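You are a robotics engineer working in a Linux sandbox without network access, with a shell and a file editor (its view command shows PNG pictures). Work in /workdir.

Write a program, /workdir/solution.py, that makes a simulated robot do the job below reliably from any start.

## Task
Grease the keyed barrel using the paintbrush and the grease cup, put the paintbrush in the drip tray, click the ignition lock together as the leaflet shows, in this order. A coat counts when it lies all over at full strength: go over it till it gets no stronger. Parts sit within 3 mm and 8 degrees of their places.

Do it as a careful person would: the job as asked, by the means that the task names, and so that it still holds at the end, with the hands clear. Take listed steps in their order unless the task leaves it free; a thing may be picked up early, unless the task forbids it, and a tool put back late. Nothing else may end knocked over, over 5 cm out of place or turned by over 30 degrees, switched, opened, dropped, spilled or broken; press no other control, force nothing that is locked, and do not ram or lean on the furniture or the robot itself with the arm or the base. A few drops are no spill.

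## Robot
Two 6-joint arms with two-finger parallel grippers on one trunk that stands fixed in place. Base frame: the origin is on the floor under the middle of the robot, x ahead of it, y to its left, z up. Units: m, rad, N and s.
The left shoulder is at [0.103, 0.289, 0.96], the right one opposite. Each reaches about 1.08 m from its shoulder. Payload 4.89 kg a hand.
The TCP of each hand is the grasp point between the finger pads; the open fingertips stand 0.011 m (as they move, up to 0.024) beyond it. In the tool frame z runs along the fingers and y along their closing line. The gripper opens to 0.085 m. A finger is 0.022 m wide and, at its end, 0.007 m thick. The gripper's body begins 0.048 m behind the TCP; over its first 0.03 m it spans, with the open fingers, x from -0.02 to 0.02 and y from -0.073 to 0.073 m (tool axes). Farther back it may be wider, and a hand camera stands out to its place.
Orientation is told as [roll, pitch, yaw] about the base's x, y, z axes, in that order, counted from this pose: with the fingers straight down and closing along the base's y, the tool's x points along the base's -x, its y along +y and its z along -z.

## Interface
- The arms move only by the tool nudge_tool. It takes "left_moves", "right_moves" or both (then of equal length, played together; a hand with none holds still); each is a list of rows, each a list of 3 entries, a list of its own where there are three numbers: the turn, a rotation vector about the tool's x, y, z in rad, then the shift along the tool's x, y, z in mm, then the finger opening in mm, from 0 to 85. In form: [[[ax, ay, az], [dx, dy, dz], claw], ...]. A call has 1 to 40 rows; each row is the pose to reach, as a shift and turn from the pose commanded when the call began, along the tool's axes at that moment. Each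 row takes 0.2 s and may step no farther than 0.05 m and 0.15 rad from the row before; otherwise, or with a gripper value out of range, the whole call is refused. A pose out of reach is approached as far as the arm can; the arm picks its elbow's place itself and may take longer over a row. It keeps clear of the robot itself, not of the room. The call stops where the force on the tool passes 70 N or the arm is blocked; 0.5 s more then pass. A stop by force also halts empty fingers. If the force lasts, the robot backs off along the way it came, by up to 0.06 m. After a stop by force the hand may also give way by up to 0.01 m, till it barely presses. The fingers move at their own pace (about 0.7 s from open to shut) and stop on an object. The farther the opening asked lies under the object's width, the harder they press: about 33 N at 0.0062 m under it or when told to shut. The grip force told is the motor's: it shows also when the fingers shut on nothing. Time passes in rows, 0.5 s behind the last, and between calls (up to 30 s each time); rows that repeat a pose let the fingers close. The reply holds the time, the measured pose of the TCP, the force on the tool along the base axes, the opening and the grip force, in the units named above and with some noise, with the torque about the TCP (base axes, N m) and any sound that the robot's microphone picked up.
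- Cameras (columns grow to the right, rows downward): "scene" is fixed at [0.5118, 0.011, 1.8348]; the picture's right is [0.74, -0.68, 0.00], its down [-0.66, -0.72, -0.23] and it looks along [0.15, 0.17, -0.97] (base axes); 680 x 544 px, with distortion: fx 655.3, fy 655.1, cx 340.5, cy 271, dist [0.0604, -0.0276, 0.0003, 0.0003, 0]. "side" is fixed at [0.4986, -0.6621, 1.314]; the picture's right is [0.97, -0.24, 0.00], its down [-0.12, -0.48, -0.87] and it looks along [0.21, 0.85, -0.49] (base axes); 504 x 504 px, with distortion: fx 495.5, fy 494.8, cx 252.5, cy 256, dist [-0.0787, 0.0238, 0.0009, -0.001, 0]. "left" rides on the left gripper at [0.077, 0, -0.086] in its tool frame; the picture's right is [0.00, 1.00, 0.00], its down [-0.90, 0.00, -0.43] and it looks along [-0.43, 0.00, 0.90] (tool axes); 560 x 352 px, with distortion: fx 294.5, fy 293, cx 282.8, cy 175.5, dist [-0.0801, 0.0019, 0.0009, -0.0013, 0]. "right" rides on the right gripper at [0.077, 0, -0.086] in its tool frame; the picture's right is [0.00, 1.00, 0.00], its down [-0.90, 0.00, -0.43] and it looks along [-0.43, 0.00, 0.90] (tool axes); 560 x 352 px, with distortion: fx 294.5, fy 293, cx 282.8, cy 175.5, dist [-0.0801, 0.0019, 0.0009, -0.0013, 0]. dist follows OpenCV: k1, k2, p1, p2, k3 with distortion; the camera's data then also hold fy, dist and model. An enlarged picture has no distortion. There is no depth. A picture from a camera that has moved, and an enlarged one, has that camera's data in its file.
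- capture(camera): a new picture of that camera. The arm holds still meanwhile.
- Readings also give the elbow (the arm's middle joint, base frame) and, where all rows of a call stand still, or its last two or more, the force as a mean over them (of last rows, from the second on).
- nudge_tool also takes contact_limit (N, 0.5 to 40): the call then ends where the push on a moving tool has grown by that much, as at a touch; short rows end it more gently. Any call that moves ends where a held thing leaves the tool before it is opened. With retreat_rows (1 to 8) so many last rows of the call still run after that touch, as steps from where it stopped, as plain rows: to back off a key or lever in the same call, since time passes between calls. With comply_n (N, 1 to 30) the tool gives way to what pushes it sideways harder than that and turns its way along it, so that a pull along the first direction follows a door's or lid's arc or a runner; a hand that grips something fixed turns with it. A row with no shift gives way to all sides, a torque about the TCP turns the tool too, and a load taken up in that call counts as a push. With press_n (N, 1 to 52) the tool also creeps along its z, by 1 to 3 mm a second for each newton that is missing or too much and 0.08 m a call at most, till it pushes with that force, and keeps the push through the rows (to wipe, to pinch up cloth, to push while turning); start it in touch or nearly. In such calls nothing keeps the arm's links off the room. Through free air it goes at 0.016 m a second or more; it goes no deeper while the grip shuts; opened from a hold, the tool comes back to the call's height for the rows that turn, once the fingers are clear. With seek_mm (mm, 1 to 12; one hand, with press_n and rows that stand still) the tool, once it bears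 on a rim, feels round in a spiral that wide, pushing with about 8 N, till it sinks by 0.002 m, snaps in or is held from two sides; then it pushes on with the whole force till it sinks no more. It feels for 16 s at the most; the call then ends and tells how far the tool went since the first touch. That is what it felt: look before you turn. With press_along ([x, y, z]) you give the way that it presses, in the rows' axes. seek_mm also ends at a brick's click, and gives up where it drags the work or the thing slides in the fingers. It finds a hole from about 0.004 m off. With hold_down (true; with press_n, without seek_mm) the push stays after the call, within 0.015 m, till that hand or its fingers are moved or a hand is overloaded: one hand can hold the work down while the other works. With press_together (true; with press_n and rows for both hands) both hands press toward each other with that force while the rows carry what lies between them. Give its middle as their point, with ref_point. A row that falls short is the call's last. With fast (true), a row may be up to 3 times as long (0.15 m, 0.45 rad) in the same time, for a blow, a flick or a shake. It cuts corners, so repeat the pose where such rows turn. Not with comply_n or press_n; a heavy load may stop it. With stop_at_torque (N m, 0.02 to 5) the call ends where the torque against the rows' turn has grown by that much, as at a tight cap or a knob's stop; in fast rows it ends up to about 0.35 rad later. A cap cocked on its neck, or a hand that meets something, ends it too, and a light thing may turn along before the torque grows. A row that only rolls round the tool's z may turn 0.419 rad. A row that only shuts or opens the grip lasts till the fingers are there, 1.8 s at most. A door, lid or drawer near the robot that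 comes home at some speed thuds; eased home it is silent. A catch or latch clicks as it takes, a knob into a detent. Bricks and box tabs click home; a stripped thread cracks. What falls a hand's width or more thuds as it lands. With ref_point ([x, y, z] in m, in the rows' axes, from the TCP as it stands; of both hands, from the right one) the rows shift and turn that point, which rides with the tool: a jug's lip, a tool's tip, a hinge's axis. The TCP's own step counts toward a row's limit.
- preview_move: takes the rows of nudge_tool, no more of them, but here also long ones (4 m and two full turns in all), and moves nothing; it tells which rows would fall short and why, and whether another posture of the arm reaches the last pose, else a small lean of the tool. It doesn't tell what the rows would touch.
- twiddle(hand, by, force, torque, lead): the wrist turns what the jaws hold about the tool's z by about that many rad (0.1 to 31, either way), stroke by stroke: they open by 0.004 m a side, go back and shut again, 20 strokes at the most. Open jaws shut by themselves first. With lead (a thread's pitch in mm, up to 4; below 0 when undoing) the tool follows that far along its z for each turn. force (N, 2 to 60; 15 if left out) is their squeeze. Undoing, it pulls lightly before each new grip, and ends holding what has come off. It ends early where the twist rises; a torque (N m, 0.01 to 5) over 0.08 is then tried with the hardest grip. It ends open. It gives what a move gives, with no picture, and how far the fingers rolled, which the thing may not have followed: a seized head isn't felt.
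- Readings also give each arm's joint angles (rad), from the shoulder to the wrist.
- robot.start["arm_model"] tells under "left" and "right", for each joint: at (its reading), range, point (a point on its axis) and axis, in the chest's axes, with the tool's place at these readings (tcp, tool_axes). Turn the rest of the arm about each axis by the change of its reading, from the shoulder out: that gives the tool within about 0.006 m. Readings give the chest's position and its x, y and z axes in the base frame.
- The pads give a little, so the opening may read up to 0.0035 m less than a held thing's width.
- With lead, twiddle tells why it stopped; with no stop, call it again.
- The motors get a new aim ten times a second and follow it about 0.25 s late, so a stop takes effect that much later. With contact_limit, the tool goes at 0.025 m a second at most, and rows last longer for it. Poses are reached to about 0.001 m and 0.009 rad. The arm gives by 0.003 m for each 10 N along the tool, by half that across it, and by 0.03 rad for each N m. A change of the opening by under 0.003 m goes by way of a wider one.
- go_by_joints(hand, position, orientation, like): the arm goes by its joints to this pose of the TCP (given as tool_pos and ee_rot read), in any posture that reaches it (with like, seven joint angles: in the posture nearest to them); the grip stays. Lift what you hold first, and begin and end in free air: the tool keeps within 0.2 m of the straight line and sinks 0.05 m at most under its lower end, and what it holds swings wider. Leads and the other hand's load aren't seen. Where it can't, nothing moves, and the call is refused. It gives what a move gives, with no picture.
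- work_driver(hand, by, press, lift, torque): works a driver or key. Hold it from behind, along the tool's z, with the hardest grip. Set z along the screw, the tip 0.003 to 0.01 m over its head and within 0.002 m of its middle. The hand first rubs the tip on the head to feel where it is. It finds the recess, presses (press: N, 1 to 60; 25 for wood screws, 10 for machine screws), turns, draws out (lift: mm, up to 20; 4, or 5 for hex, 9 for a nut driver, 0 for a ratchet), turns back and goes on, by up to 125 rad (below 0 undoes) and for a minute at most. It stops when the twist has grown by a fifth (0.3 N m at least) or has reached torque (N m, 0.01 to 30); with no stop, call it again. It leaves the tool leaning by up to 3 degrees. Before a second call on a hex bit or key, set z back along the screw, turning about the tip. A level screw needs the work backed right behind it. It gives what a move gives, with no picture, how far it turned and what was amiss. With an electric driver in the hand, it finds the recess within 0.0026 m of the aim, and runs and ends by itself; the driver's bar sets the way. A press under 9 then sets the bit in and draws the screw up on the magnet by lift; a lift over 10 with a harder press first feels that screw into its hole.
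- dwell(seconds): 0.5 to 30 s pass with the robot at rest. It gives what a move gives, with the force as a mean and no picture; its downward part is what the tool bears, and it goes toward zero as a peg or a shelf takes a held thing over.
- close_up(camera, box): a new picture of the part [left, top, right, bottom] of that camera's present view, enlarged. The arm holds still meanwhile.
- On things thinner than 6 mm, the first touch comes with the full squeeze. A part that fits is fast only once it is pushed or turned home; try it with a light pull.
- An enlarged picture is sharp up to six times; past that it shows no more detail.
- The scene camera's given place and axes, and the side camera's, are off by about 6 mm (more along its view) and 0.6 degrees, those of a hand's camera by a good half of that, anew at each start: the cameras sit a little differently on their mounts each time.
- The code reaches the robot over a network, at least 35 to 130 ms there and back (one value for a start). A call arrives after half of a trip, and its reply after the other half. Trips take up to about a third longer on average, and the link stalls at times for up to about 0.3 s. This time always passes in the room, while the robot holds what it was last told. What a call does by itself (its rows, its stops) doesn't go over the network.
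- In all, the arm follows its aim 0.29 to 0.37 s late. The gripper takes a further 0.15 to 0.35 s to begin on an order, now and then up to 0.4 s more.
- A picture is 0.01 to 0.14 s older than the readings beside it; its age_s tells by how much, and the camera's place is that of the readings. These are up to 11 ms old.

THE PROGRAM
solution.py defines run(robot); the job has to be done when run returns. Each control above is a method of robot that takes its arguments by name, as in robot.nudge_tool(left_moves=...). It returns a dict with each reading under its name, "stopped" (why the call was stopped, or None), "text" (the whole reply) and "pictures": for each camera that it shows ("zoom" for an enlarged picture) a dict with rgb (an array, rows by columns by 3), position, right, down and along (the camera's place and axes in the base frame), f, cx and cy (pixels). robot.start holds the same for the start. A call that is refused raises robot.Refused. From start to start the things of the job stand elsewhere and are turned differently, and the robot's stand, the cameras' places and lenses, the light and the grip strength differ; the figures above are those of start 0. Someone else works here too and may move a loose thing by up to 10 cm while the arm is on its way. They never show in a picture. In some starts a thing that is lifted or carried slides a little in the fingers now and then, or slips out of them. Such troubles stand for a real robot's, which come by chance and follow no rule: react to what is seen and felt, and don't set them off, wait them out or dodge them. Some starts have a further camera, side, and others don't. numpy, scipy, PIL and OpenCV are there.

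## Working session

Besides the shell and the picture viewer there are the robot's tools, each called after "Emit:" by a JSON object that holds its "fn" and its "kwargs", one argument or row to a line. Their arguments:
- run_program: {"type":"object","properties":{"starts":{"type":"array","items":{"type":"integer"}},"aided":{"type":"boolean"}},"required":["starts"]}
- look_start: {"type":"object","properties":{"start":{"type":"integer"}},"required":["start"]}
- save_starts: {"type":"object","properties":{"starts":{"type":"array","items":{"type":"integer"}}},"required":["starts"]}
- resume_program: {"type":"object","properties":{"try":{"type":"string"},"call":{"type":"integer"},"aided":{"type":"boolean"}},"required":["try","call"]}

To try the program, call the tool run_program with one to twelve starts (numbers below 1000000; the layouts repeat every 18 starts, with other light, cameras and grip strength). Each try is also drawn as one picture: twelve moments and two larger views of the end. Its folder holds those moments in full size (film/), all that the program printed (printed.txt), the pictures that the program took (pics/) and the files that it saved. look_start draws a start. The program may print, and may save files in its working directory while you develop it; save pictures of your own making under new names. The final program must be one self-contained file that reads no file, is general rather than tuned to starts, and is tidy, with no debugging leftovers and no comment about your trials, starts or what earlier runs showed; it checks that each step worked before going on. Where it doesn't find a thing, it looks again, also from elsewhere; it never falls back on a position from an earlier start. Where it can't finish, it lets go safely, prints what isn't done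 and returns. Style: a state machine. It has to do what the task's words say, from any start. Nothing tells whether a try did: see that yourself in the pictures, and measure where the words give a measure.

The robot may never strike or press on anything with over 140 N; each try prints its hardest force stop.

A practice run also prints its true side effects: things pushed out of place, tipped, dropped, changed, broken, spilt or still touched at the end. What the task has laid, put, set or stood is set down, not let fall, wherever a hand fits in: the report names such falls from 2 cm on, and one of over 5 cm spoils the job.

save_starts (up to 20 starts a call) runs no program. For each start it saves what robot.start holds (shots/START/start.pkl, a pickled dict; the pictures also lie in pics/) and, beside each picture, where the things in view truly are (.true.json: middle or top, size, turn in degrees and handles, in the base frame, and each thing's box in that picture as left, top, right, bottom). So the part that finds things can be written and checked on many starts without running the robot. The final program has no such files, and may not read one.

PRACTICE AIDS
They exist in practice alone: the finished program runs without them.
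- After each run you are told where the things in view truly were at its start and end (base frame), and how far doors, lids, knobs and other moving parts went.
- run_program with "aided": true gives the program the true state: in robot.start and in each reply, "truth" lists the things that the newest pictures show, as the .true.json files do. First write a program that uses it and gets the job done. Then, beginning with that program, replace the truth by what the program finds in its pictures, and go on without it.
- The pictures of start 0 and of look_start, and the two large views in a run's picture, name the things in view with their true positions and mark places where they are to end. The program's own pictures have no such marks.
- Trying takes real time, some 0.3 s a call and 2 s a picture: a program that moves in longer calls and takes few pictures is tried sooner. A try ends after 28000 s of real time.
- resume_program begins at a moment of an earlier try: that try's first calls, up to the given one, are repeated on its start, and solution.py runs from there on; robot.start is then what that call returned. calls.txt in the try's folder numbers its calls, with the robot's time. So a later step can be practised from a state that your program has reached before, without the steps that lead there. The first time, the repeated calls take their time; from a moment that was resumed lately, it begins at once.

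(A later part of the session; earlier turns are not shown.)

Emit:
{"fn": "run_program", "kwargs": {
  "starts": [73,75,76,77,78,79,81,82,83,84,85,89]
}}

```text
start 73: the program ran to its end; ended at 944 s after 434 calls; force stops 0; side effects: none; picture: runs/032_start73/film.png
truly, at the start (base frame, m): paintbrush middle [0.741, -0.044, 0.765], turned 90.0 degrees; keyed barrel middle [0.722, 0.118, 0.77], turned -64.0 degrees; grease cup middle [0.834, -0.182, 0.766], turned 36.0 degrees; drip tray top [0.964, -0.053, 0.744], turned -94.0 degrees; switch base middle [0.858, 0.197, 0.76], turned 22.0 degrees; contact rotor middle [0.8, -0.03, 0.749], turned 121.0 degrees; detent ring middle [0.847, 0.081, 0.754], turned -160.0 degrees; ignition housing middle [0.731, 0.273, 0.761], turned 21.0 degrees; face cap middle [0.827, 0.317, 0.745], turned 93.0 degrees
truly, at the end (base frame, m): paintbrush middle [0.962, -0.051, 0.747], turned 88.0 degrees; keyed barrel middle [0.865, 0.033, 0.808], turned -91.0 degrees; grease cup middle [0.834, -0.182, 0.766], turned 36.0 degrees; drip tray top [0.96, -0.053, 0.744], turned -92.0 degrees; switch base middle [0.858, 0.033, 0.762], turned -92.0 degrees; contact rotor middle [0.865, 0.033, 0.773], turned 121.0 degrees; detent ring middle [0.865, 0.033, 0.778], turned -167.0 degrees; ignition housing middle [0.865, 0.033, 0.79], turned 89.0 degrees; face cap middle [0.865, 0.033, 0.808], turned 102.0 degrees
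 610.1 #245 trouble: the contact rotor is no longer where it was
 943.3 #434 the job is done cpu 183s calls 434

start 75: the program ran to its end; ended at 993 s after 459 calls; force stops 0; side effects: none; picture: runs/032_start75/film.png
truly, at the start (base frame, m): paintbrush middle [0.691, 0.006, 0.765], turned 90.0 degrees; keyed barrel middle [0.933, 0.249, 0.77], turned -116.0 degrees; grease cup middle [0.806, -0.107, 0.766], turned -90.0 degrees; drip tray top [0.918, -0.007, 0.744], turned -90.0 degrees; switch base middle [0.638, -0.019, 0.752], turned -167.0 degrees; contact rotor middle [0.832, -0.057, 0.751], turned -8.0 degrees; detent ring middle [0.639, 0.188, 0.744], turned 150.0 degrees; ignition housing middle [0.659, 0.306, 0.761], turned 52.0 degrees; face cap middle [0.76, 0.106, 0.751], turned -177.0 degrees
truly, at the end (base frame, m): paintbrush middle [0.915, -0.006, 0.747], turned 89.0 degrees; keyed barrel middle [0.816, 0.084, 0.808], turned 91.0 degrees; grease cup middle [0.806, -0.107, 0.766], turned -90.0 degrees; drip tray top [0.918, -0.007, 0.744], turned -90.0 degrees; switch base middle [0.808, 0.083, 0.762], turned -89.0 degrees; contact rotor middle [0.816, 0.084, 0.773], turned 113.0 degrees; detent ring middle [0.815, 0.084, 0.778], turned 93.0 degrees; ignition housing middle [0.816, 0.084, 0.79], turned 92.0 degrees; face cap middle [0.816, 0.084, 0.808], turned 169.0 degrees
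 992.2 #459 the job is done cpu 192s calls 459

start 76: the program ran to its end; ended at 1253 s after 572 calls; force stops 0; side effects: none; picture: runs/032_start76/film.png
truly, at the start (base frame, m): paintbrush middle [0.641, -0.094, 0.765], turned 90.0 degrees; keyed barrel middle [0.912, 0.188, 0.77], turned -105.0 degrees; grease cup middle [0.737, -0.204, 0.766], turned 131.0 degrees; drip tray top [0.868, -0.107, 0.744], turned -90.0 degrees; switch base middle [0.735, 0.216, 0.76], turned 62.0 degrees; contact rotor middle [0.641, 0.19, 0.749], turned 10.0 degrees; detent ring middle [0.868, 0.122, 0.744], turned -5.0 degrees; ignition housing middle [0.594, 0.126, 0.761], turned -101.0 degrees; face cap middle [0.805, -0.046, 0.755], turned -5.0 degrees
truly, at the end (base frame, m): paintbrush middle [0.869, -0.104, 0.747], turned 89.0 degrees; keyed barrel middle [0.765, -0.017, 0.808], turned -91.0 degrees; grease cup middle [0.737, -0.204, 0.766], turned 131.0 degrees; drip tray top [0.868, -0.107, 0.744], turned -90.0 degrees; switch base middle [0.758, -0.017, 0.762], turned -90.0 degrees; contact rotor middle [0.765, -0.016, 0.773], turned -13.0 degrees; detent ring middle [0.766, -0.016, 0.778], turned -112.0 degrees; ignition housing middle [0.765, -0.017, 0.79], turned -90.0 degrees; face cap middle [0.765, -0.017, 0.808], turned -13.0 degrees
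 446.7 #165 trouble: the keyed barrel slipped out of the left hand
1027.9 #449 trouble: the ignition housing slipped out of the left hand
1252.8 #572 the job is done cpu 249s calls 572

start 77: the program ran to its end; ended at 1057 s after 484 calls; force stops 0; side effects: none; picture: runs/032_start77/film.png
truly, at the start (base frame, m): paintbrush middle [0.641, -0.094, 0.765], turned 90.0 degrees; keyed barrel middle [0.756, -0.008, 0.764], turned -9.0 degrees; grease cup middle [0.724, -0.212, 0.766], turned -95.0 degrees; drip tray top [0.865, -0.105, 0.744], turned -91.0 degrees; switch base middle [0.733, 0.107, 0.76], turned 58.0 degrees; contact rotor middle [0.792, -0.097, 0.751], turned -1.0 degrees; detent ring middle [0.596, 0.084, 0.744], turned -12.0 degrees; ignition housing middle [0.619, 0.267, 0.761], turned -175.0 degrees; face cap middle [0.884, 0.164, 0.745], turned 9.0 degrees
truly, at the end (base frame, m): paintbrush middle [0.864, -0.104, 0.747], turned 87.0 degrees; keyed barrel middle [0.767, -0.017, 0.808], turned -92.0 degrees; grease cup middle [0.724, -0.212, 0.766], turned -95.0 degrees; drip tray top [0.865, -0.105, 0.744], turned -91.0 degrees; switch base middle [0.759, -0.017, 0.762], turned -90.0 degrees; contact rotor middle [0.766, -0.017, 0.773], turned 48.0 degrees; detent ring middle [0.766, -0.017, 0.778], turned 51.0 degrees; ignition housing middle [0.767, -0.017, 0.79], turned 88.0 degrees; face cap middle [0.767, -0.017, 0.808], turned -78.0 degrees
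1056.2 #484 the job is done cpu 205s calls 484

start 78: the program ran to its end; ended at 2713 s after 1300 calls; force stops 0; side effects: none; picture: runs/032_start78/film.png
truly, at the start (base frame, m): paintbrush middle [0.741, -0.044, 0.765], turned 90.0 degrees; keyed barrel middle [0.67, -0.024, 0.77], turned -138.0 degrees; grease cup middle [0.832, -0.143, 0.766], turned -10.0 degrees; drip tray top [0.964, -0.054, 0.744], turned -98.0 degrees; switch base middle [0.688, 0.097, 0.752], turned -88.0 degrees; contact rotor middle [0.898, -0.047, 0.751], turned 87.0 degrees; detent ring middle [0.781, 0.052, 0.744], turned 177.0 degrees; ignition housing middle [0.882, 0.174, 0.769], turned 25.0 degrees; face cap middle [0.725, 0.185, 0.745], turned 25.0 degrees
truly, at the end (base frame, m): paintbrush middle [0.741, -0.07, 0.766], turned 90.0 degrees; keyed barrel middle [0.741, 0.283, 0.77], turned 90.0 degrees; grease cup middle [0.832, -0.143, 0.766], turned -10.0 degrees; drip tray top [0.964, -0.054, 0.744], turned -98.0 degrees; switch base middle [0.688, 0.097, 0.752], turned -88.0 degrees; contact rotor middle [0.898, -0.047, 0.751], turned 87.0 degrees; detent ring middle [0.781, 0.052, 0.744], turned 177.0 degrees; ignition housing middle [0.882, 0.174, 0.769], turned 25.0 degrees; face cap middle [0.725, 0.185, 0.745], turned 25.0 degrees
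 270.6 #90  trouble: the left arm did not arrive: it fell short
 376.4 #146 trouble: the brush missed the barrel
 496.9 #207 trouble: the brush missed the barrel
 618.2 #266 trouble: the brush missed the barrel
 741.6 #326 trouble: the brush missed the barrel
 862.9 #386 trouble: the brush missed the barrel
 982.9 #445 trouble: the brush missed the barrel
1098.9 #503 trouble: the brush missed the barrel
1219.8 #561 trouble: the brush missed the barrel
1339.3 #618 trouble: the brush missed the barrel
1456.8 #676 trouble: the brush missed the barrel
1572.1 #734 trouble: the brush missed the barrel
1687.1 #791 trouble: the brush missed the barrel
1808.5 #852 trouble: the brush missed the barrel
1928.9 #912 trouble: the brush missed the barrel
2046.1 #970 trouble: the brush missed the barrel
2169.7 #1032trouble: the brush missed the barrel
2288.5 #1088trouble: the brush missed the barrel
2409.5 #1150trouble: the brush missed the barrel
2530.9 #1208trouble: the brush missed the barrel
2656.4 #1271trouble: the brush missed the barrel
2712.8 #1300not done: greasing the barrel; the brush in the drip tray; fitting the switch base; fitting the contact rotor; fitting the detent ring; fitting the ignition housing; fitting the face cap; fitting the keyed barrel cpu 407s calls 1300

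start 79: the program ran to its end; ended at 1400 s after 651 calls; force stops 0; side effects: none; picture: runs/032_start79/film.png
truly, at the start (base frame, m): paintbrush middle [0.641, -0.044, 0.765], turned 90.0 degrees; keyed barrel middle [0.806, 0.082, 0.78], turned -54.0 degrees; grease cup middle [0.772, -0.148, 0.766], turned -81.0 degrees; drip tray top [0.874, -0.048, 0.744], turned -91.0 degrees; switch base middle [0.777, -0.017, 0.762], turned -77.0 degrees; contact rotor middle [0.791, 0.223, 0.757], turned 45.0 degrees; detent ring middle [0.683, 0.054, 0.744], turned 71.0 degrees; ignition housing middle [0.884, 0.168, 0.761], turned -108.0 degrees; face cap middle [0.649, 0.184, 0.745], turned -164.0 degrees
truly, at the end (base frame, m): paintbrush middle [0.876, -0.047, 0.747], turned 89.0 degrees; keyed barrel middle [0.765, 0.034, 0.808], turned -91.0 degrees; grease cup middle [0.772, -0.148, 0.766], turned -81.0 degrees; drip tray top [0.874, -0.048, 0.744], turned -91.0 degrees; switch base middle [0.758, 0.034, 0.762], turned -90.0 degrees; contact rotor middle [0.766, 0.033, 0.773], turned 37.0 degrees; detent ring middle [0.766, 0.033, 0.778], turned 59.0 degrees; ignition housing middle [0.765, 0.034, 0.79], turned -91.0 degrees; face cap middle [0.765, 0.034, 0.808], turned 151.0 degrees
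 765.4 #314 trouble: the switch base does not go into its place
1159.3 #538 trouble: the keyed barrel slipped out of the left hand
1399.6 #651 the job is done cpu 290s calls 651

start 81: the program ran to its end; ended at 3205 s after 1144 calls; force stops 0; side effects: ig rotor on the floor; picture: runs/032_start81/film.png
truly, at the start (base frame, m): paintbrush middle [0.691, -0.094, 0.765], turned 90.0 degrees; keyed barrel middle [0.883, 0.173, 0.778], turned -76.0 degrees; grease cup middle [0.773, -0.21, 0.766], turned -23.0 degrees; drip tray top [0.918, -0.107, 0.744], turned -90.0 degrees; switch base middle [0.681, 0.205, 0.752], turned 2.0 degrees; contact rotor middle [0.836, -0.096, 0.751], turned 7.0 degrees; detent ring middle [0.729, -0.028, 0.744], turned -132.0 degrees; ignition housing middle [0.634, 0.087, 0.761], turned 157.0 degrees; face cap middle [0.769, 0.237, 0.749], turned 29.0 degrees
truly, at the end (base frame, m): paintbrush middle [0.918, -0.105, 0.747], turned 90.0 degrees; keyed barrel middle [0.782, 0.098, 0.778], turned -90.0 degrees; grease cup middle [0.773, -0.21, 0.766], turned -23.0 degrees; drip tray top [0.918, -0.107, 0.744], turned -90.0 degrees; switch base middle [0.808, -0.018, 0.762], turned -90.0 degrees; contact rotor middle [0.239, 0.178, 0.011], turned -92.0 degrees; detent ring middle [0.729, -0.028, 0.744], turned -132.0 degrees; ignition housing middle [0.634, 0.087, 0.761], turned 157.0 degrees; face cap middle [0.769, 0.237, 0.749], turned 29.0 degrees; drip tray middle [0.918, -0.107, 0.747], turned -90.0 degrees; red lever middle [0.978, 0.301, 0.759], turned -90.0 degrees; blue lever middle [1.04, 0.301, 0.759], turned -90.0 degrees; lever key middle [1.086, 0.293, 0.784], turned -90.0 degrees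; black lever middle [0.916, 0.301, 0.759], turned -90.0 degrees; green lever middle [0.978, 0.377, 0.759], turned -90.0 degrees; thumb screw middle [1.083, 0.346, 0.759], turned -90.0 degrees
 700.4 #262 trouble: the contact rotor slipped out of the right hand
 894.9 #331 trouble: the contact rotor is not to be found
1093.6 #401 trouble: the contact rotor is not to be found
1293.3 #471 trouble: the contact rotor is not to be found
1473.1 #537 trouble: the contact rotor is not to be found
1649.4 #603 trouble: the contact rotor is not to be found
1836.3 #671 trouble: the contact rotor is not to be found
2045.2 #747 trouble: the contact rotor is not to be found
2240.2 #813 trouble: the contact rotor is not to be found
2463.9 #891 trouble: the contact rotor is not to be found
2656.3 #955 trouble: the contact rotor is not to be found
2872.1 #1033trouble: the contact rotor is not to be found
3100.0 #1107trouble: the contact rotor is not to be found
TIME LIMIT cpu 983s calls 1144

start 82: the program ran to its end; ended at 3200 s after 792 calls; force stops 0; side effects: none; picture: runs/032_start82/film.png
truly, at the start (base frame, m): paintbrush middle [0.741, -0.044, 0.765], turned 90.0 degrees; keyed barrel middle [0.752, 0.115, 0.77], turned 2.0 degrees; grease cup middle [0.838, -0.165, 0.766], turned -89.0 degrees; drip tray top [0.986, -0.068, 0.744], turned -82.0 degrees; switch base middle [0.673, 0.058, 0.752], turned 145.0 degrees; contact rotor middle [0.736, 0.236, 0.749], turned 7.0 degrees; detent ring middle [0.797, 0.073, 0.744], turned -126.0 degrees; ignition housing middle [1.004, 0.186, 0.761], turned 13.0 degrees; face cap middle [0.879, -0.046, 0.752], turned -144.0 degrees
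truly, at the end (base frame, m): paintbrush middle [0.995, -0.083, 0.747], turned 93.0 degrees; keyed barrel middle [0.831, 0.177, 0.778], turned 90.0 degrees; grease cup middle [0.838, -0.165, 0.766], turned -89.0 degrees; drip tray top [0.983, -0.069, 0.744], turned -81.0 degrees; switch base middle [0.858, 0.033, 0.762], turned -90.0 degrees; contact rotor middle [0.866, 0.033, 0.773], turned -3.0 degrees; detent ring middle [0.866, 0.034, 0.778], turned -157.0 degrees; ignition housing middle [0.715, 0.139, 0.758], turned 71.0 degrees; face cap middle [0.879, -0.046, 0.752], turned -144.0 degrees; drip tray middle [0.983, -0.069, 0.747], turned -81.0 degrees; black lever middle [0.966, 0.351, 0.759], turned -90.0 degrees; red lever middle [1.028, 0.351, 0.759], turned -90.0 degrees; white lever middle [0.966, 0.427, 0.759], turned -90.0 degrees; blue work t-shirt middle [1.015, -0.437, 0.748]
 291.2 #109 trouble: the keyed barrel slipped out of the left hand
 860.0 #368 trouble: the ignition housing slipped out of the left hand
1237.1 #434 trouble: the paintbrush cannot be taken where it lies
1319.5 #457 trouble: the right hand did not get hold of the ignition housing
1645.6 #517 trouble: the left hand did not get hold of the ignition housing
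2015.5 #585 trouble: the ignition housing slipped out of the left hand
2307.6 #639 trouble: the ignition housing is not to be found
2603.9 #695 trouble: the ignition housing is not to be found
2959.1 #753 trouble: the ignition housing is not to be found
TIME LIMIT cpu 1737s calls 792

start 83: the program ran to its end; ended at 977 s after 450 calls; force stops 0; side effects: none; picture: runs/032_start83/film.png
truly, at the start (base frame, m): paintbrush middle [0.641, -0.044, 0.765], turned 90.0 degrees; keyed barrel middle [0.834, 0.059, 0.757], turned 161.0 degrees; grease cup middle [0.741, -0.149, 0.766], turned 166.0 degrees; drip tray top [0.867, -0.06, 0.744], turned -92.0 degrees; switch base middle [0.729, 0.353, 0.752], turned 125.0 degrees; contact rotor middle [0.9, 0.172, 0.749], turned -13.0 degrees; detent ring middle [0.649, 0.141, 0.744], turned 4.0 degrees; ignition housing middle [0.688, 0.0, 0.761], turned 81.0 degrees; face cap middle [0.671, 0.223, 0.749], turned -117.0 degrees
truly, at the end (base frame, m): paintbrush middle [0.868, -0.058, 0.747], turned 88.0 degrees; keyed barrel middle [0.766, 0.033, 0.808], turned 92.0 degrees; grease cup middle [0.741, -0.149, 0.766], turned 166.0 degrees; drip tray top [0.866, -0.06, 0.744], turned -92.0 degrees; switch base middle [0.759, 0.032, 0.762], turned -89.0 degrees; contact rotor middle [0.767, 0.032, 0.773], turned -23.0 degrees; detent ring middle [0.767, 0.032, 0.778], turned -19.0 degrees; ignition housing middle [0.766, 0.033, 0.79], turned 91.0 degrees; face cap middle [0.766, 0.033, 0.808], turned -178.0 degrees
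 976.1 #450 the job is done cpu 211s calls 450

start 84: the program ran to its end; ended at 910 s after 448 calls; force stops 0; side effects: none; picture: runs/032_start84/film.png
truly, at the start (base frame, m): paintbrush middle [0.691, 0.056, 0.765], turned 90.0 degrees; keyed barrel middle [0.649, 0.227, 0.77], turned 120.0 degrees; grease cup middle [0.813, -0.065, 0.766], turned -90.0 degrees; drip tray top [0.924, 0.041, 0.744], turned -94.0 degrees; switch base middle [0.658, 0.422, 0.752], turned 119.0 degrees; contact rotor middle [0.628, 0.071, 0.749], turned 129.0 degrees; detent ring middle [0.844, 0.195, 0.753], turned 173.0 degrees; ignition housing middle [0.934, 0.258, 0.761], turned 105.0 degrees; face cap middle [0.824, 0.438, 0.745], turned -21.0 degrees
truly, at the end (base frame, m): paintbrush middle [0.928, 0.039, 0.747], turned 87.0 degrees; keyed barrel middle [0.816, 0.132, 0.808], turned 88.0 degrees; grease cup middle [0.813, -0.065, 0.766], turned -90.0 degrees; drip tray top [0.921, 0.041, 0.744], turned -92.0 degrees; switch base middle [0.808, 0.132, 0.762], turned -91.0 degrees; contact rotor middle [0.815, 0.132, 0.773], turned 129.0 degrees; detent ring middle [0.815, 0.132, 0.778], turned 72.0 degrees; ignition housing middle [0.816, 0.132, 0.79], turned 89.0 degrees; face cap middle [0.816, 0.132, 0.808], turned -41.0 degrees
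 909.0 #448 the job is done cpu 150s calls 448

start 85: the program ran to its end; ended at 1083 s after 489 calls; force stops 0; side effects: none; picture: runs/032_start85/film.png
truly, at the start (base frame, m): paintbrush middle [0.691, -0.144, 0.765], turned 90.0 degrees; keyed barrel middle [0.687, 0.14, 0.77], turned 6.0 degrees; grease cup middle [0.792, -0.237, 0.766], turned -54.0 degrees; drip tray top [0.949, -0.113, 0.744], turned -91.0 degrees; switch base middle [0.794, 0.062, 0.76], turned 11.0 degrees; contact rotor middle [0.648, -0.018, 0.749], turned 83.0 degrees; detent ring middle [0.797, 0.252, 0.744], turned -64.0 degrees; ignition housing middle [0.75, -0.059, 0.766], turned 132.0 degrees; face cap middle [0.633, -0.12, 0.745], turned 49.0 degrees
truly, at the end (base frame, m): paintbrush middle [0.952, -0.111, 0.747], turned 88.0 degrees; keyed barrel middle [0.816, -0.068, 0.808], turned -91.0 degrees; grease cup middle [0.792, -0.237, 0.766], turned -54.0 degrees; drip tray top [0.945, -0.113, 0.744], turned -89.0 degrees; switch base middle [0.809, -0.068, 0.762], turned -90.0 degrees; contact rotor middle [0.816, -0.068, 0.773], turned 77.0 degrees; detent ring middle [0.816, -0.067, 0.778], turned 25.0 degrees; ignition housing middle [0.816, -0.068, 0.79], turned 89.0 degrees; face cap middle [0.816, -0.068, 0.808], turned 61.0 degrees
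 273.5 #103 trouble: the keyed barrel slipped out of the left hand
 377.6 #152 trouble: the keyed barrel slipped out of the left hand
 644.8 #266 trouble: the keyed barrel slipped out of the left hand
 994.7 #444 trouble: the keyed barrel slipped out of the right hand
1082.0 #489 the job is done cpu 220s calls 489

start 89: the program ran to its end; ended at 2986 s after 1407 calls; force stops 0; side effects: none; picture: runs/032_start89/film.png
truly, at the start (base frame, m): paintbrush middle [0.691, 0.006, 0.765], turned 90.0 degrees; keyed barrel middle [0.757, 0.026, 0.77], turned -133.0 degrees; grease cup middle [0.809, -0.111, 0.766], turned -108.0 degrees; drip tray top [0.918, -0.007, 0.744], turned -90.0 degrees; switch base middle [0.657, 0.188, 0.752], turned 139.0 degrees; contact rotor middle [0.684, 0.298, 0.749], turned -32.0 degrees; detent ring middle [0.722, 0.113, 0.744], turned 40.0 degrees; ignition housing middle [0.927, 0.276, 0.761], turned 80.0 degrees; face cap middle [0.808, 0.388, 0.745], turned -8.0 degrees
truly, at the end (base frame, m): paintbrush middle [0.691, -0.015, 0.766], turned 90.0 degrees; keyed barrel middle [0.781, 0.198, 0.778], turned -90.0 degrees; grease cup middle [0.809, -0.111, 0.766], turned -108.0 degrees; drip tray top [0.918, -0.007, 0.744], turned -90.0 degrees; switch base middle [0.657, 0.188, 0.752], turned 139.0 degrees; contact rotor middle [0.684, 0.298, 0.749], turned -32.0 degrees; detent ring middle [0.722, 0.113, 0.744], turned 40.0 degrees; ignition housing middle [0.927, 0.276, 0.761], turned 80.0 degrees; face cap middle [0.808, 0.388, 0.745], turned -8.0 degrees
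 336.1 #120 trouble: the brush missed the barrel
 356.4 #130 trouble: the keyed barrel slipped out of the left hand
 473.4 #182 trouble: the brush missed the barrel
 615.0 #251 trouble: the brush missed the barrel
 755.1 #321 trouble: the brush missed the barrel
 904.1 #393 trouble: the brush missed the barrel
1039.1 #462 trouble: the brush missed the barrel
1178.7 #531 trouble: the brush missed the barrel
1275.7 #581 trouble: the keyed barrel slipped out of the left hand
1401.2 #638 trouble: the brush missed the barrel
1543.5 #707 trouble: the brush missed the barrel
1680.6 #777 trouble: the brush missed the barrel
1819.2 #847 trouble: the brush missed the barrel
1954.9 #915 trouble: the brush missed the barrel
2096.3 #985 trouble: the brush missed the barrel
2197.8 #1036trouble: the keyed barrel slipped out of the left hand
2326.8 #1093trouble: the brush missed the barrel
2437.0 #1149trouble: the keyed barrel slipped out of the left hand
2568.2 #1208trouble: the brush missed the barrel
2777.9 #1306trouble: the brush missed the barrel
2928.5 #1382trouble: the brush missed the barrel
2985.5 #1407not done: greasing the barrel; the brush in the drip tray; fitting the switch base; fitting the contact rotor; fitting the detent ring; fitting the ignition housing; fitting the face cap; fitting the keyed barrel cpu 433s calls 1407
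```

```bash
cd /workdir; mkdir -p data/r32; for d in runs/032_start*; do s=${d##*start}; cp $d/log.txt data/r32/log$s.txt; cp $d/rec.pkl data/r32/rec$s.pkl; cp $d/calls.txt data/r32/calls$s.txt; done; sed -n '/TAKE_BRUSH/,$p' data/r32/log78.txt | head -90 | cut -c1-170
```

```text
 227.1 #71     227 s  TAKE_BRUSH
 227.1 #71     grip paintbrush right c4.6 w8.0 a60 z100 lean30 goal [115.6  42.8  22.8] t90 y-8
 238.0 #73     refine paintbrush [-124.1   51.9   24.9] t90 y-0 s0.66 d[-0.1 -0.8  0. ][-0.1 -0.   0.1] 
 244.3 #77     gripped w=8.1 f=38
 250.4 #80     refine grease cup [ -33.3 -175.2   -0.4] t0 y0 s0.44 d[-0.   0.2 -0.1][ 0.1  0.1 -0. ] 
 255.2 #82      feel right free [ -33.3 -176.    45.8] t18 y40 F[ 0.3 -0.2 -0.4] left [ 0.1  0.6 -0.2]
 257.6 #83       ~ ['stopped in row 9 (right hand): the force on the tool changed by as much as was asked; the commanded pose now l']
 257.6 #83      feel right touched [ -32.8 -174.6   39.1] t18 y40 F[0.6 0.4 0.4] left [ -0.4  -0.8 -13.5]
 259.1 #84     259 s  TAKE_BARREL
 259.1 #84     grip keyed barrel left c0.0 w6.4 a0 z40 lean0 goal [-124.7  250.2   -0.1] t0 y-180
 259.1 #84      make way right
 268.8 #88       ~ ['left hand out of reach, approached as far as the arm can: row 15 (row 15: the arm would meet the other arm; sh']
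 270.6 #90       ~ ['left hand out of reach, approached as far as the arm can: row 1 (row 1: the arm would meet the other arm; shor']
 270.6 #90   trouble: the left arm did not arrive: it fell short
 270.6 #90     271 s  RECOVER
 271.8 #91      eased [-180.5  -41.1  108.5] F[-1.   1.   0.1]
 277.0 #95      eased [-137.5 -223.1  -20.5] t19 y37 F[ 1.1 -2.5  9.5]
 293.2 #102      ~ ['stopped in row 4 (right hand): the force on the tool changed by as much as was asked; the commanded pose now l']
 293.2 #102     feel right touched [-124.9   42.    42.4] t90 y-0 F[0.  0.5 0.3] left [ 0.1  0.2 -1.4]
 295.9 #105     lined up [-124.7   42.3   41.7] t90 y-0 goal [-124.9   42.2   25. ] t90 y-0
 298.8 #106      ~ ['stopped in row 11 (right hand): the force on the tool changed by as much as was asked; the commanded pose now ']
 298.8 #106     feel right touched [-124.9   42.8   31.7] t90 y0 F[ 0.3  0.  -0.3] left [ -0.1  -0.6 -16.7]
 298.8 #106     let go right w=7.4
 302.4 #109    302 s  SURVEY
 307.9 #116    scores [0.68, 0.75, 0.48, 0.59, 0.43, 0.76, 0.58, 0.66, 0.41]
 307.9 #116    308 s  TAKE_BRUSH
 307.9 #116    grip paintbrush right c4.7 w8.0 a60 z84 lean30 goal [115.6  42.8  22.8] t90 y-8
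 319.2 #118    refine paintbrush [-123.9   42.    25.1] t90 y-0 s0.63 d[ 1.1 -0.2  0. ][-0.2  0.  -0.3] 
 325.5 #122    gripped w=7.6 f=38
 326.8 #123    327 s  TAKE_BARREL
 326.8 #123    grip keyed barrel left c0.0 w6.4 a0 z40 lean0 goal [-124.7  250.2   -0.1] t0 y-180
 326.8 #123     make way right
 337.4 #128    refine keyed barrel [-195.7  -56.7    0.1] t0 y133 s0.64 d[-0.3 -0.1  0. ][-0.2  0.2  0.9] 
 345.7 #134    gripped w=6.6 f=37
 347.0 #135    347 s  GREASE
 347.0 #135    spot [-124.7  250.2   61.9]
 358.2 #141    weigh keyed barrel [-124.8  250.1   45.5] t0 y119 s0.60 v2 tool d[-0.2  0.2 -0.8][-0.  0. -0.] 
 358.2 #141    weigh paintbrush [-137.4  232.7   63.1] t90 y-38 s0.33 v2 tool d[-0.6 -0.  -0.1][0.  0.3 0. ] 
 372.6 #144     press 1 {'rows': 40} [-121.2  254.7   62.3] t90 y-38 F[-0.5 -0.4 -0.5]
 375.3 #145     press 1 {'rows': 10, 'hold_down': True} [-120.9  255.6   62.3] t90 y-38 F[ 0.3 -1.   0.1]
 376.4 #146  trouble: the brush missed the barrel
 376.4 #146    376 s  RECOVER
 377.7 #147     eased [-124.9  250.2   52.9] t0 y92 F[ 0.6  0.1 -1.5]
 379.0 #148     eased [-165.   198.3   62.2] t90 y-38 F[-0.4  0.  -0.1]
 383.8 #150     feel right free [-125.9   42.    40. ] t90 y-0 F[ 0.3  0.1 -0.1] left [1.3 0.2 0.9]
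 385.5 #152     lined up [-124.3   42.4   41.1] t90 y-0 goal [-124.9   42.2   25. ] t90 y-0
 390.0 #153      ~ ['stopped in row 19 (right hand): the force on the tool changed by as much as was asked; the commanded pose now ']
 390.0 #153     feel right touched [-124.5   42.2   25.3] t90 y-0 F[0.1 0.5 0.4] left [ -0.3  -0.  -10.4]
 390.0 #153     let go right w=7.6
 398.8 #158     feel left free [-124.4  249.3    7.5] t0 y45 F[-0.3 -0.6 -0.2] left [-0.3  0.8  0.4]
 401.4 #161    weigh keyed barrel [-124.7  249.6    6.9] t0 y45 s0.57 v2 tool d[-0.2 -0.1  0.6][-0.1 -0.2 -0. ] 
 403.0 #162     lined up [-124.8  249.7    7.8] t0 y45 goal [-124.7  250.2   -0.1] t0 y45
 405.4 #163      ~ ['stopped in row 9 (left hand): the force on the tool changed by as much as was asked; the commanded pose now li']
 405.4 #163     feel left touched [-125.1  249.9    0.7] t0 y45 F[0.3 0.6 0.2] left [  0.5   0.5 -10.8]
 405.4 #163     let go left w=6.6
 418.3 #170    inspect keyed barrel [-124.5  249.9    1. ] t1 y45 s0.66 raw0.66 guess[-125.1  249.8   30.1] 
 418.3 #170    418 s  SURVEY
 431.7 #178    scores [0.68, 0.75, 0.47, 0.59, 0.43, 0.76, 0.58, 0.66, 0.36]
 431.7 #178    432 s  TAKE_BRUSH
 431.7 #178    grip paintbrush right c4.7 w8.0 a60 z84 lean30 goal [115.6  42.8  22.8] t90 y-8
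 442.8 #180    refine paintbrush [-124.1   42.6   25.1] t90 y-0 s0.62 d[0.9 0.4 0.1][-0.2  0.  -0.3] 
 450.8 #186    gripped w=7.7 f=38
 452.3 #187    452 s  TAKE_BARREL
 452.3 #187    grip keyed barrel left c0.1 w6.4 a0 z40 lean1 goal [-124.7  250.2   -0.1] t0 y0
 457.4 #189    refine keyed barrel [-124.7  249.9    1. ] t1 y46 s0.64 d[-0.2 -0.1  0. ][ 0.1 -0.   0.6] 
 466.0 #195    gripped w=6.2 f=37
 467.2 #196    467 s  GREASE
 467.2 #196    spot [-124.7  250.2   61.9]
 478.8 #202    weigh keyed barrel [-124.6  250.2   45.1] t0 y119 s0.62 v2 tool d[ 0.1 -0.1 -0.9][ 0.3 -0.4  0. ] 
 478.8 #202    weigh paintbrush [-137.1  233.    61.7] t90 y-38 s0.28 v2 tool d[-0.3  0.2 -0.1][ 0.  0. -0.] 
 493.1 #205     press 1 {'rows': 40} [-121.5  253.9   61.7] t90 y-38 F[ 0.1 -0.3  0.1]
 495.9 #206     press 1 {'rows': 10, 'hold_down': True} [-119.7  255.7   61.7] t90 y-38 F[ 0.1 -1.8 -1.1]
 496.9 #207  trouble: the brush missed the barrel
 496.9 #207    497 s  RECOVER
 498.2 #208     eased [-124.7  249.7   52.5] t0 y92 F[-0.6  0.3 -0.2]
 499.5 #209     eased [-165.1  198.6   61.1] t90 y-39 F[-0.4  0.5 -0.7]
 504.5 #211     feel right free [-125.    42.3   41.8] t90 y0 F[0.2 0.1 0.5] left [-0.5 -0.2 -0.9]
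 506.3 #213     lined up [-124.3   42.4   41. ] t90 y-0 goal [-124.9   42.2   25. ] t90 y-0
 510.5 #214      ~ ['stopped in row 18 (right hand): the force on the tool changed by as much as was asked; the commanded pose now ']
 510.5 #214     feel right touched [-124.7   42.6   25.6] t90 y-0 F[0.  0.2 0.6] left [ -0.1  -0.4 -10.5]
 510.5 #214     let go right w=7.7
 520.3 #219     feel left free [-124.6  250.6    8. ] t0 y0 F[ 0.  -0.9 -0.4] left [-0.1 -0.4 -0.1]
 522.9 #222    weigh keyed barrel [-124.2  251.     6.7] t0 y0 s0.60 v2 tool d[-0.5  0.2  1.2][-0.1  0.2  0.1] 
 524.5 #223     lined up [-124.7  250.3    7.6] t0 y-0 goal [-124.7  250.2   -0.1] t0 y0
 527.0 #224      ~ ['stopped in row 10 (left hand): the force on the tool changed by as much as was asked; the commanded pose now l']
 527.0 #224     feel left touched [-125.   250.4    0.5] t0 y-0 F[0.3 0.1 0.1] left [  0.7  -0.1 -10.6]
 527.0 #224     let go left w=6.2
 539.2 #231    inspect keyed barrel [-124.8  250.3    0.7] t0 y1 s0.64 raw0.64 guess[-125.2  250.3   29.9] 
 539.2 #231    539 s  SURVEY
 552.8 #239    scores [0.68, 0.75, 0.48, 0.59, 0.43, 0.76, 0.58, 0.67, 0.38]
```

```bash
cd /workdir; sed -n '/TAKE_BRUSH/,$p' data/r32/log89.txt | head -50 | cut -c1-170; grep -h "press 1 " data/r32/log89.txt data/r32/log78.txt | cut -c1-120 | head -30
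```

```text
 187.9 #62     188 s  TAKE_BRUSH
 187.9 #62     grip paintbrush right c4.6 w8.0 a60 z100 lean29 goal [104.   40.8  22.5] t90 y-1
 204.5 #65     refine paintbrush [-124.7   52.3   23.8] t89 y-0 s0.67 d[ 0.3 -0.4  0. ][-0.2 -0.   0. ] 
 212.2 #70     gripped w=7.7 f=37
 218.7 #73     refine grease cup [  -7.  -192.9   -0.2] t0 y5 s0.45 d[0.1 0.3 0.1][-0.1 -0.  -0. ] 
 223.3 #75      feel right free [  -7.  -193.3   45.8] t18 y43 F[-0.6  0.4 -0.1] left [0.3 0.7 0.1]
 225.6 #76       ~ ['stopped in row 9 (right hand): the force on the tool changed by as much as was asked; the commanded pose now l']
 225.6 #76      feel right touched [  -6.9 -193.2   38.7] t18 y43 F[-0.3  0.4  1.1] left [  0.2   0.7 -12.8]
 227.3 #77     227 s  TAKE_BARREL
 227.3 #77     grip keyed barrel left c0.0 w6.4 a0 z40 lean1 goal [-35.5 114.8   8. ] t0 y-180
 227.3 #77      make way right
 238.1 #82     refine keyed barrel [-58.7 -56.4   1.5] t0 y138 s0.60 d[0.1 0.7 0. ][ 0.3 -0.2  3.1] 
 245.8 #87     gripped w=6.3 f=36
 247.2 #88     247 s  GREASE
 247.2 #88     spot [-35.5 114.8  70. ]
 261.3 #96     weigh keyed barrel [-35.5 115.5  57.5] t1 y113 s0.38 v2 tool d[ 0.8  0.2 -4.6][0.5 0.1 0. ] 
 261.3 #96     weigh paintbrush [-49.5  99.1  73.4] t90 y-45 s0.23 v2 tool d[-2.9 -1.2 -3.7][-0.   0.3 -0. ] 
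 281.1 #101     press 1 {'rows': 40} [-35.5 114.4  70.3] t90 y-45 F[ 0.2 -0.9 -0.2]
 283.9 #102     press 1 {'rows': 10, 'hold_down': True} [-35.5 114.4  70.3] t90 y-45 F[-1.3 -0.8 -0.2]
 304.1 #109    weigh keyed barrel [-36.4 114.5  44. ] t0 y132 s0.57 v2 tool d[-0.4 -0.6  8.2][ 0.1  0.3 -0.1] 
 304.1 #110    strength 1 [[3, 2, 2, 2, 1, 1], [8, 7, 7, 7, 7, 7]]
 304.1 #110    304 s  GREASE
 317.7 #115    weigh keyed barrel [-35.7 114.6  51.8] t1 y-67 s0.64 v2 tool d[ 0.2  0.5 -0.9][-0.5  0.4 -0. ] 
 317.7 #115    weigh paintbrush [-47.5 102.4  77.8] t92 y-46 s0.32 v2 tool d[-7.4  0.9 -4.1][ 0.3 -1.7  0.1] 
 332.2 #118     press 1 {'rows': 40} [-30.9 117.9  70.5] t90 y-45 F[0.1 0.2 0.2]
 335.0 #119     press 1 {'rows': 10, 'hold_down': True} [-29.7 119.7  70.5] t90 y-45 F[-1.5 -0.6 -0.1]
 336.1 #120  trouble: the brush missed the barrel
 336.1 #120    336 s  RECOVER
 337.5 #121     eased [-35.8 115.4  60.5] t0 y-94 F[-0.8  0.6 -0.8]
 338.9 #122     eased [-82.4  67.6  69.7] t90 y-45 F[ 0.8 -0.7  0.2]
 344.0 #124     feel right free [-125.4   41.1   40.6] t90 y0 F[ 0.  -0.4  0.6] left [-0.   0.3  0.5]
 345.0 #125     lined up [-125.5   41.1   40.5] t90 y0 goal [-125.2   41.4   25. ] t90 y0
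 348.2 #126      ~ ['stopped in row 13 (right hand): the force on the tool changed by as much as was asked; the commanded pose now ']
 348.2 #126     feel right touched [-125.2   41.2   30. ] t90 y0 F[0.9 0.2 0.5] left [  0.1   0.2 -15.2]
 348.2 #126     let go right w=6.4
 356.4 #130      ~ ['stopped in row 16 (left hand): the held thing left the tool; the commanded pose is now the measured one']
 356.4 #130  trouble: the keyed barrel slipped out of the left hand
 356.4 #130    356 s  RECOVER
 357.8 #131     eased [-35.6 115.2 113.9] F[0.6 0.  0.2]
 359.1 #132     eased [-124.6  -71.1   85.6] F[ 0.1 -1.3 -0.6]
 359.1 #132    359 s  SURVEY
 391.1 #144    inspect keyed barrel [-36.  115.3   8.7] t0 y30 s0.67 raw0.67 guess[-37.  113.2  37.3] 
 391.1 #144    scores [0.66, 0.78, 0.49, 0.44, 0.62, 0.75, 0.66, 0.58]
 391.1 #144    391 s  TAKE_BRUSH
 391.1 #144    grip paintbrush right c4.7 w8.0 a60 z84 lean30 goal [104.   40.8  22.5] t90 y-1
 401.6 #146    refine paintbrush [-125.5   41.8   25.1] t90 y0 s0.63 d[-0.3  0.4  0. ][-0.2 -0.   0.1] 
 409.1 #151    gripped w=7.1 f=36
 410.4 #152    410 s  TAKE_BARREL
 410.4 #152    grip keyed barrel left c0.1 w6.4 a0 z40 lean0 goal [-35.5 114.8   8. ] t0 y0
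 413.5 #154    refine keyed barrel [-36.1 115.3   8.7] t0 y29 s0.71 d[-0.1  0.   0. ][ 0.1  0.  -0.5] 
 281.1 #101     press 1 {'rows': 40} [-35.5 114.4  70.3] t90 y-45 F[ 0.2 -0.9 -0.2]
 283.9 #102     press 1 {'rows': 10, 'hold_down': True} [-35.5 114.4  70.3] t90 y-45 F[-1.3 -0.8 -0.2]
 332.2 #118     press 1 {'rows': 40} [-30.9 117.9  70.5] t90 y-45 F[0.1 0.2 0.2]
 335.0 #119     press 1 {'rows': 10, 'hold_down': True} [-29.7 119.7  70.5] t90 y-45 F[-1.5 -0.6 -0.1]
 469.5 #180     press 1 {'rows': 40} [-31.5 118.3  69.7] t90 y-45 F[-0.3  0.3 -0.8]
 472.2 #181     press 1 {'rows': 10, 'hold_down': True} [-31.  118.8  69.8] t90 y-45 F[-1.4 -1.5  0.1]
 611.1 #249     press 1 {'rows': 40} [-32.3 118.2  69.6] t90 y-45 F[-0.5  0.6  0.4]
 613.9 #250     press 1 {'rows': 10, 'hold_down': True} [-30.9 118.8  69.5] t90 y-45 F[-0.6 -0.4 -1. ]
 751.2 #319     press 1 {'rows': 40} [-31.4 119.1  70.7] t90 y-45 F[-0.1 -0.8  0. ]
 754.0 #320     press 1 {'rows': 10, 'hold_down': True} [-31.  119.3  70.6] t90 y-45 F[ 0.2 -0.5  0.4]
 900.1 #391     press 1 {'rows': 40} [-32.2 118.5  69.8] t90 y-45 F[-0.6 -0.8  0.1]
 902.9 #392     press 1 {'rows': 10, 'hold_down': True} [-31.9 118.6  69.8] t90 y-45 F[-0.8  0.1 -1. ]
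1035.2 #460     press 1 {'rows': 40} [-32.4 117.9  70.1] t90 y-45 F[-0.8 -1.6  0.1]
1037.9 #461     press 1 {'rows': 10, 'hold_down': True} [-32.4 117.9  70.1] t90 y-45 F[-0.4 -0.5  0.3]
1174.8 #529     press 1 {'rows': 40} [-32.5 117.8  70.5] t90 y-45 F[-1.1 -1.3  0. ]
1177.5 #530     press 1 {'rows': 10, 'hold_down': True} [-32.7 117.8  70.6] t90 y-45 F[-1.2 -1.4 -0.2]
1397.3 #636     press 1 {'rows': 40} [-32.5 117.3  69.9] t90 y-45 F[-1.3 -0.5  0. ]
1400.0 #637     press 1 {'rows': 10, 'hold_down': True} [-32.6 117.2  70.3] t90 y-45 F[-1.7 -1.6  1.8]
1539.5 #705     press 1 {'rows': 40} [-32.  118.7  71.4] t90 y-45 F[-1.2 -0.7  0.6]
1542.3 #706     press 1 {'rows': 10, 'hold_down': True} [-31.9 118.4  71.5] t90 y-45 F[-0.4  0.1 -0.2]
1676.7 #775     press 1 {'rows': 40} [-32.  118.6  70.3] t90 y-45 F[-0.1 -1.3 -0.4]
1679.4 #776     press 1 {'rows': 10, 'hold_down': True} [-32.1 118.4  70.2] t90 y-45 F[-0.7 -0.3 -0.1]
1815.2 #845     press 1 {'rows': 40} [-32.3 118.7  70.2] t90 y-45 F[-0.2 -0.1 -0.3]
1818.0 #846     press 1 {'rows': 10, 'hold_down': True} [-32.3 118.7  70.1] t90 y-45 F[-0.1 -1.3 -0.9]
1951.0 #913     press 1 {'rows': 40} [-33.4 118.1  70.6] t90 y-45 F[-0.7 -0.2 -0.1]
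1953.7 #914     press 1 {'rows': 10, 'hold_down': True} [-33.4 118.   70.8] t90 y-45 F[-0.3  0.3  0.5]
2092.4 #983     press 1 {'rows': 40} [-33.2 118.3  69.8] t90 y-45 F[-0.6 -0.8  0.3]
2095.2 #984     press 1 {'rows': 10, 'hold_down': True} [-33.2 118.3  69.9] t90 y-45 F[-0.3 -1.1  0.2]
2322.9 #1091    press 1 {'rows': 40} [-32.8 118.3  70.2] t90 y-45 F[-2.1 -1.3  0. ]
2325.7 #1092    press 1 {'rows': 10, 'hold_down': True} [-32.8 118.3  70.2] t90 y-45 F[-1.5 -0.6 -0.2]
```

```bash
cd /workdir; ls runs/032_start78 | head -40; cat > tmp/m.py <<'E'
import sys,cv2,numpy as np
ims=[cv2.imread(f) for f in sys.argv[1:]]; w=max(i.shape[1] for i in ims)
cv2.imwrite('/workdir/tmp/o.jpg',np.vstack([cv2.copyMakeBorder(i,0,0,0,w-i.shape[1],0) for i in ims]),[1,85])
E
python tmp/m.py runs/032_start78/v0141_wei_rush.jpg runs/032_start78/v0141_wei_rrel.jpg runs/032_start78/v0202_wei_rush.jpg
```

```text
calls.txt
film
film.png
log.txt
pics
printed.txt
rec.pkl
solution.py
v0025_over.jpg
v0029_ins_cup.jpg
v0033_ins_tray.jpg
v0037_ins_rush.jpg
v0042_ins_base.jpg
v0046_ins_otor.jpg
v0051_ins_ring.jpg
v0055_ins_sing.jpg
v0059_ins_cap.jpg
v0063_ins_rrel.jpg
v0067_ins_rrel.jpg
v0071_ins_rrel.jpg
v0073_ref_rush.jpg
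v0080_ref_cup.jpg
v0116_over.jpg
v0118_ref_rush.jpg
v0128_ref_rrel.jpg
v0141_wei_rrel.jpg
v0141_wei_rush.jpg
v0161_wei_rrel.jpg
v0170_ins_rrel.jpg
v0178_over.jpg
v0180_ref_rush.jpg
v0189_ref_rrel.jpg
v0202_wei_rrel.jpg
v0202_wei_rush.jpg
v0222_wei_rrel.jpg
v0231_ins_rrel.jpg
v0239_over.jpg
v0241_ref_rush.jpg
v0248_ref_rrel.jpg
v0259_wei_rrel.jpg
```

View /workdir/tmp/o.jpg

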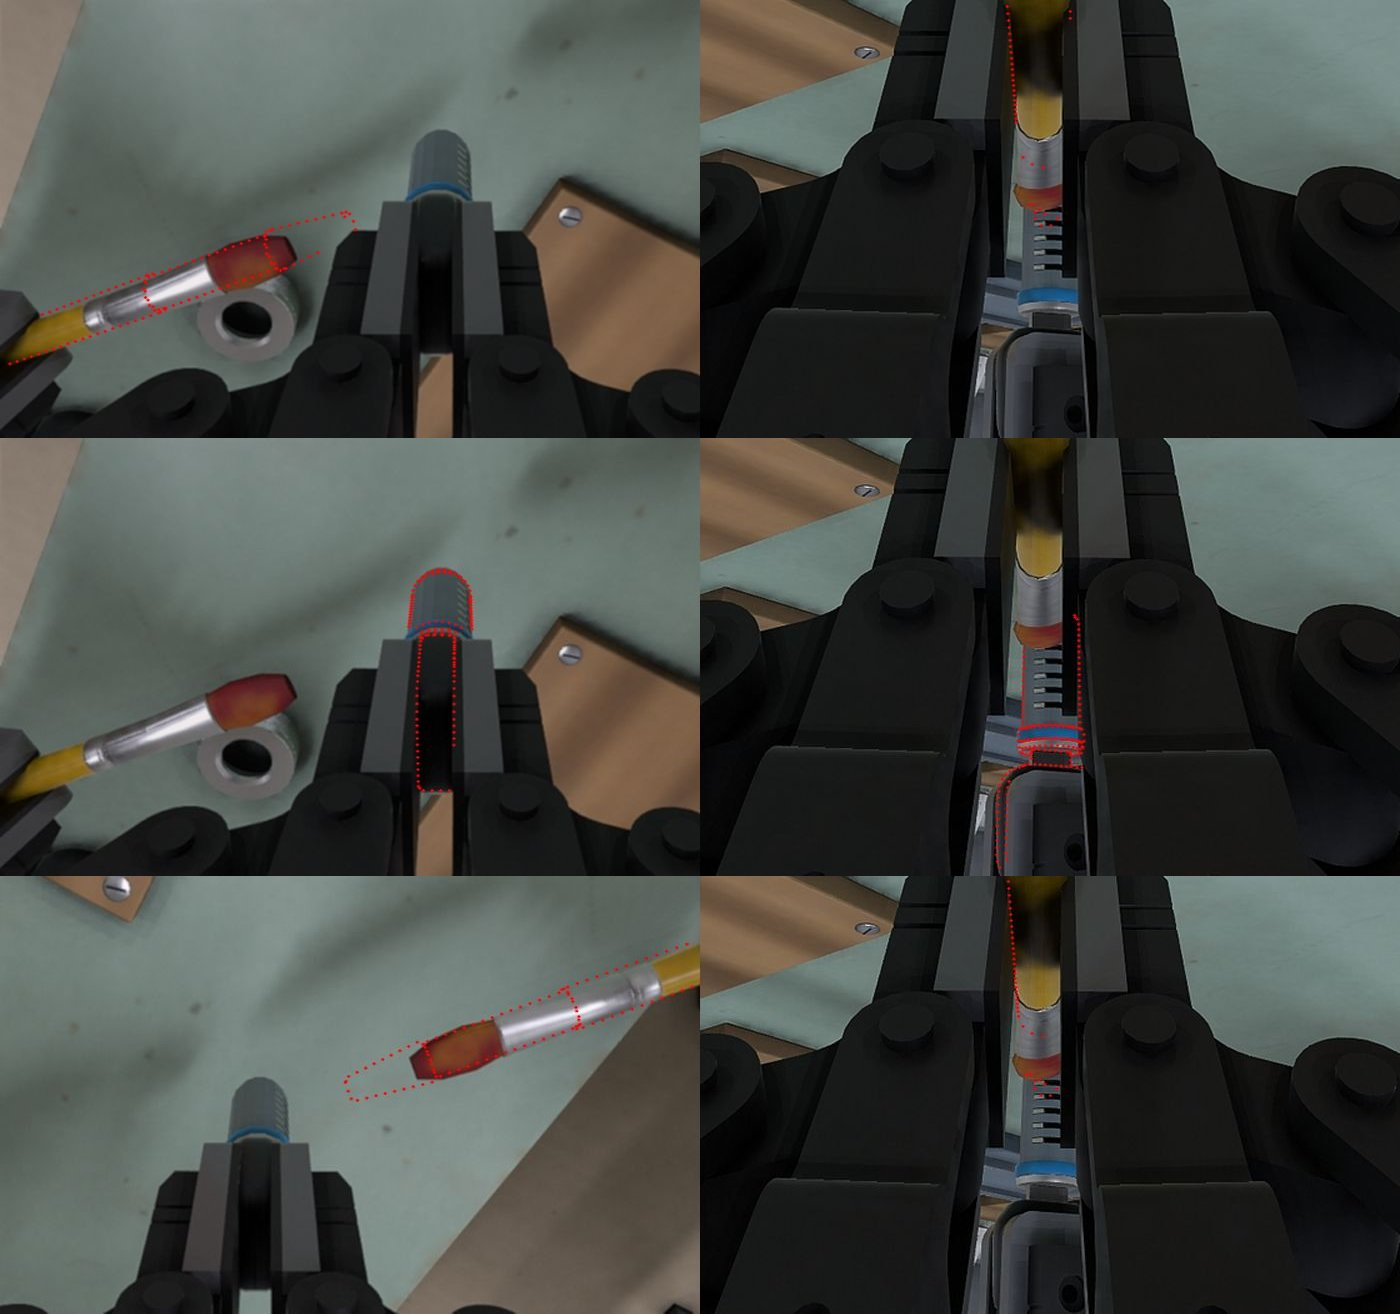

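```bash
cd /workdir; grep -n "make way" data/r32/log*.txt | awk -F: '{print $1}' | sort | uniq -c; grep -B14 -A12 "rotor slipped" data/r32/log81.txt | cut -c1-170; grep -E "^ *(25[0-9]|26[0-3])\b" data/r32/calls81.txt | cut -c1-250
```

```text
      2 data/r32/log78.txt
      1 data/r32/log89.txt
 606.5 #231    grip contact rotor right c6.0 w22 a85 z15 lean6 goal [-125.2  189.9    3.6] t22 y88
 624.9 #233    refine contact rotor [ 19.2 -69.5  11.8] t91 y7 s0.70 d[ 0.2 -0.   0. ][ 0.   0.  -0.4] 
 631.6 #237    gripped w=21.3 f=23
 640.7 #240     feel right free [-125.6  189.6   11.7] t22 y88 F[-0.3  0.6 -1. ] left [0.5 0.3 0. ]
 646.1 #243    weigh contact rotor [-125.8  189.6   11.9] t22 y88 s0.57 v2 tool d[-0.1  0.  -0.3][0.  0.2 0.1] 
 647.7 #244     lined up [-125.8  189.6   11.9] t22 y88 goal [-125.2  189.9    3.6] t22 y88
 650.6 #245      ~ ['stopped in row 12 (right hand): the force on the tool changed by as much as was asked; the commanded pose now ']
 650.6 #245     feel right touched [-125.1  190.3    4. ] t22 y88 F[-0.8  0.3  1.5] left [ -0.2  -0.4 -10.4]
 650.6 #245     let go right w=21.3
 668.0 #253    inspect contact rotor [-123.1  189.7   -0.8] t0 y0 s0.81 raw0.81 guess[-121.7  190.3   12.3] 
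 668.0 #253    grip contact rotor right c2.7 w22 a0 z13 lean0 goal [ 0.  0. 24.] t0 y-18
 689.5 #256    refine contact rotor [-122.6  190.2   -0.8] t0 y0 s0.86 d[0.5 0.4 0.1][-0.1  0.1  0. ] 
 696.2 #260    gripped w=21.6 f=23
 700.4 #262      ~ ['heard: thud', 'stopped in row 10 (right hand): the held thing left the tool; the commanded pose is now the measured one']
 700.4 #262  trouble: the contact rotor slipped out of the right hand
 700.4 #262    700 s  RECOVER
 701.9 #263     eased [-415.9  577.7  279.9] F[ 0.  -1.1 -0.4]
 703.2 #264     eased [ -3.8   6.1 115.6] F[-0.2  0.1  0.3]
 703.2 #264    703 s  SURVEY
 725.1 #275    inspect contact rotor [-1.3 -0.5 37.1] t175 y-16 s0.00 raw0.69 guess[-3.7  6.1 19.8] 
 739.5 #279    inspect contact rotor [-0.9  0.1 37.1] t174 y2 s0.00 raw0.71 guess[-3.7  6.1 19.8] 
 753.3 #283    inspect contact rotor [219.1 270.8   6.6] t85 y-176 s0.00 raw0.32 guess[200.9 231.2  10.1] 
 767.5 #287    inspect contact rotor [-86.3  -9.3  -8.9] t8 y31 s0.00 raw0.63 guess[-64.4 -16.5  10.3] 
 779.8 #291    inspect contact rotor [ 171.8 -162.4   17.2] t164 y-93 s0.17 raw0.20 guess[ 175.1 -164.6   11.8] 
 791.9 #295    inspect contact rotor [101.4 407.8  13.5] t30 y126 s0.30 raw0.30 guess[ 94.2 397.   16.9] 
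 804.4 #299    inspect contact rotor [  68.1 -102.4   19.2] t110 y-69 s0.00 raw0.26 guess[ 70.4 -87.7  22.8] 
 821.7 #305    inspect contact rotor [-61.4 228.9   4.9] t72 y85 s0.00 raw0.24 guess[-53.8 212.7  18. ] 
250 663.6 s nudge_tool
251 663.7 s close_up
252 668.0 s nudge_tool
253 668.1 s close_up
254 683.3 s nudge_tool
255 689.5 s nudge_tool
256 689.6 s close_up
257 690.7 s nudge_tool
258 693.7 s nudge_tool
259 695.2 s nudge_tool
260 696.2 s nudge_tool
261 697.7 s nudge_tool
262 700.4 s nudge_tool
263 701.9 s nudge_tool
```

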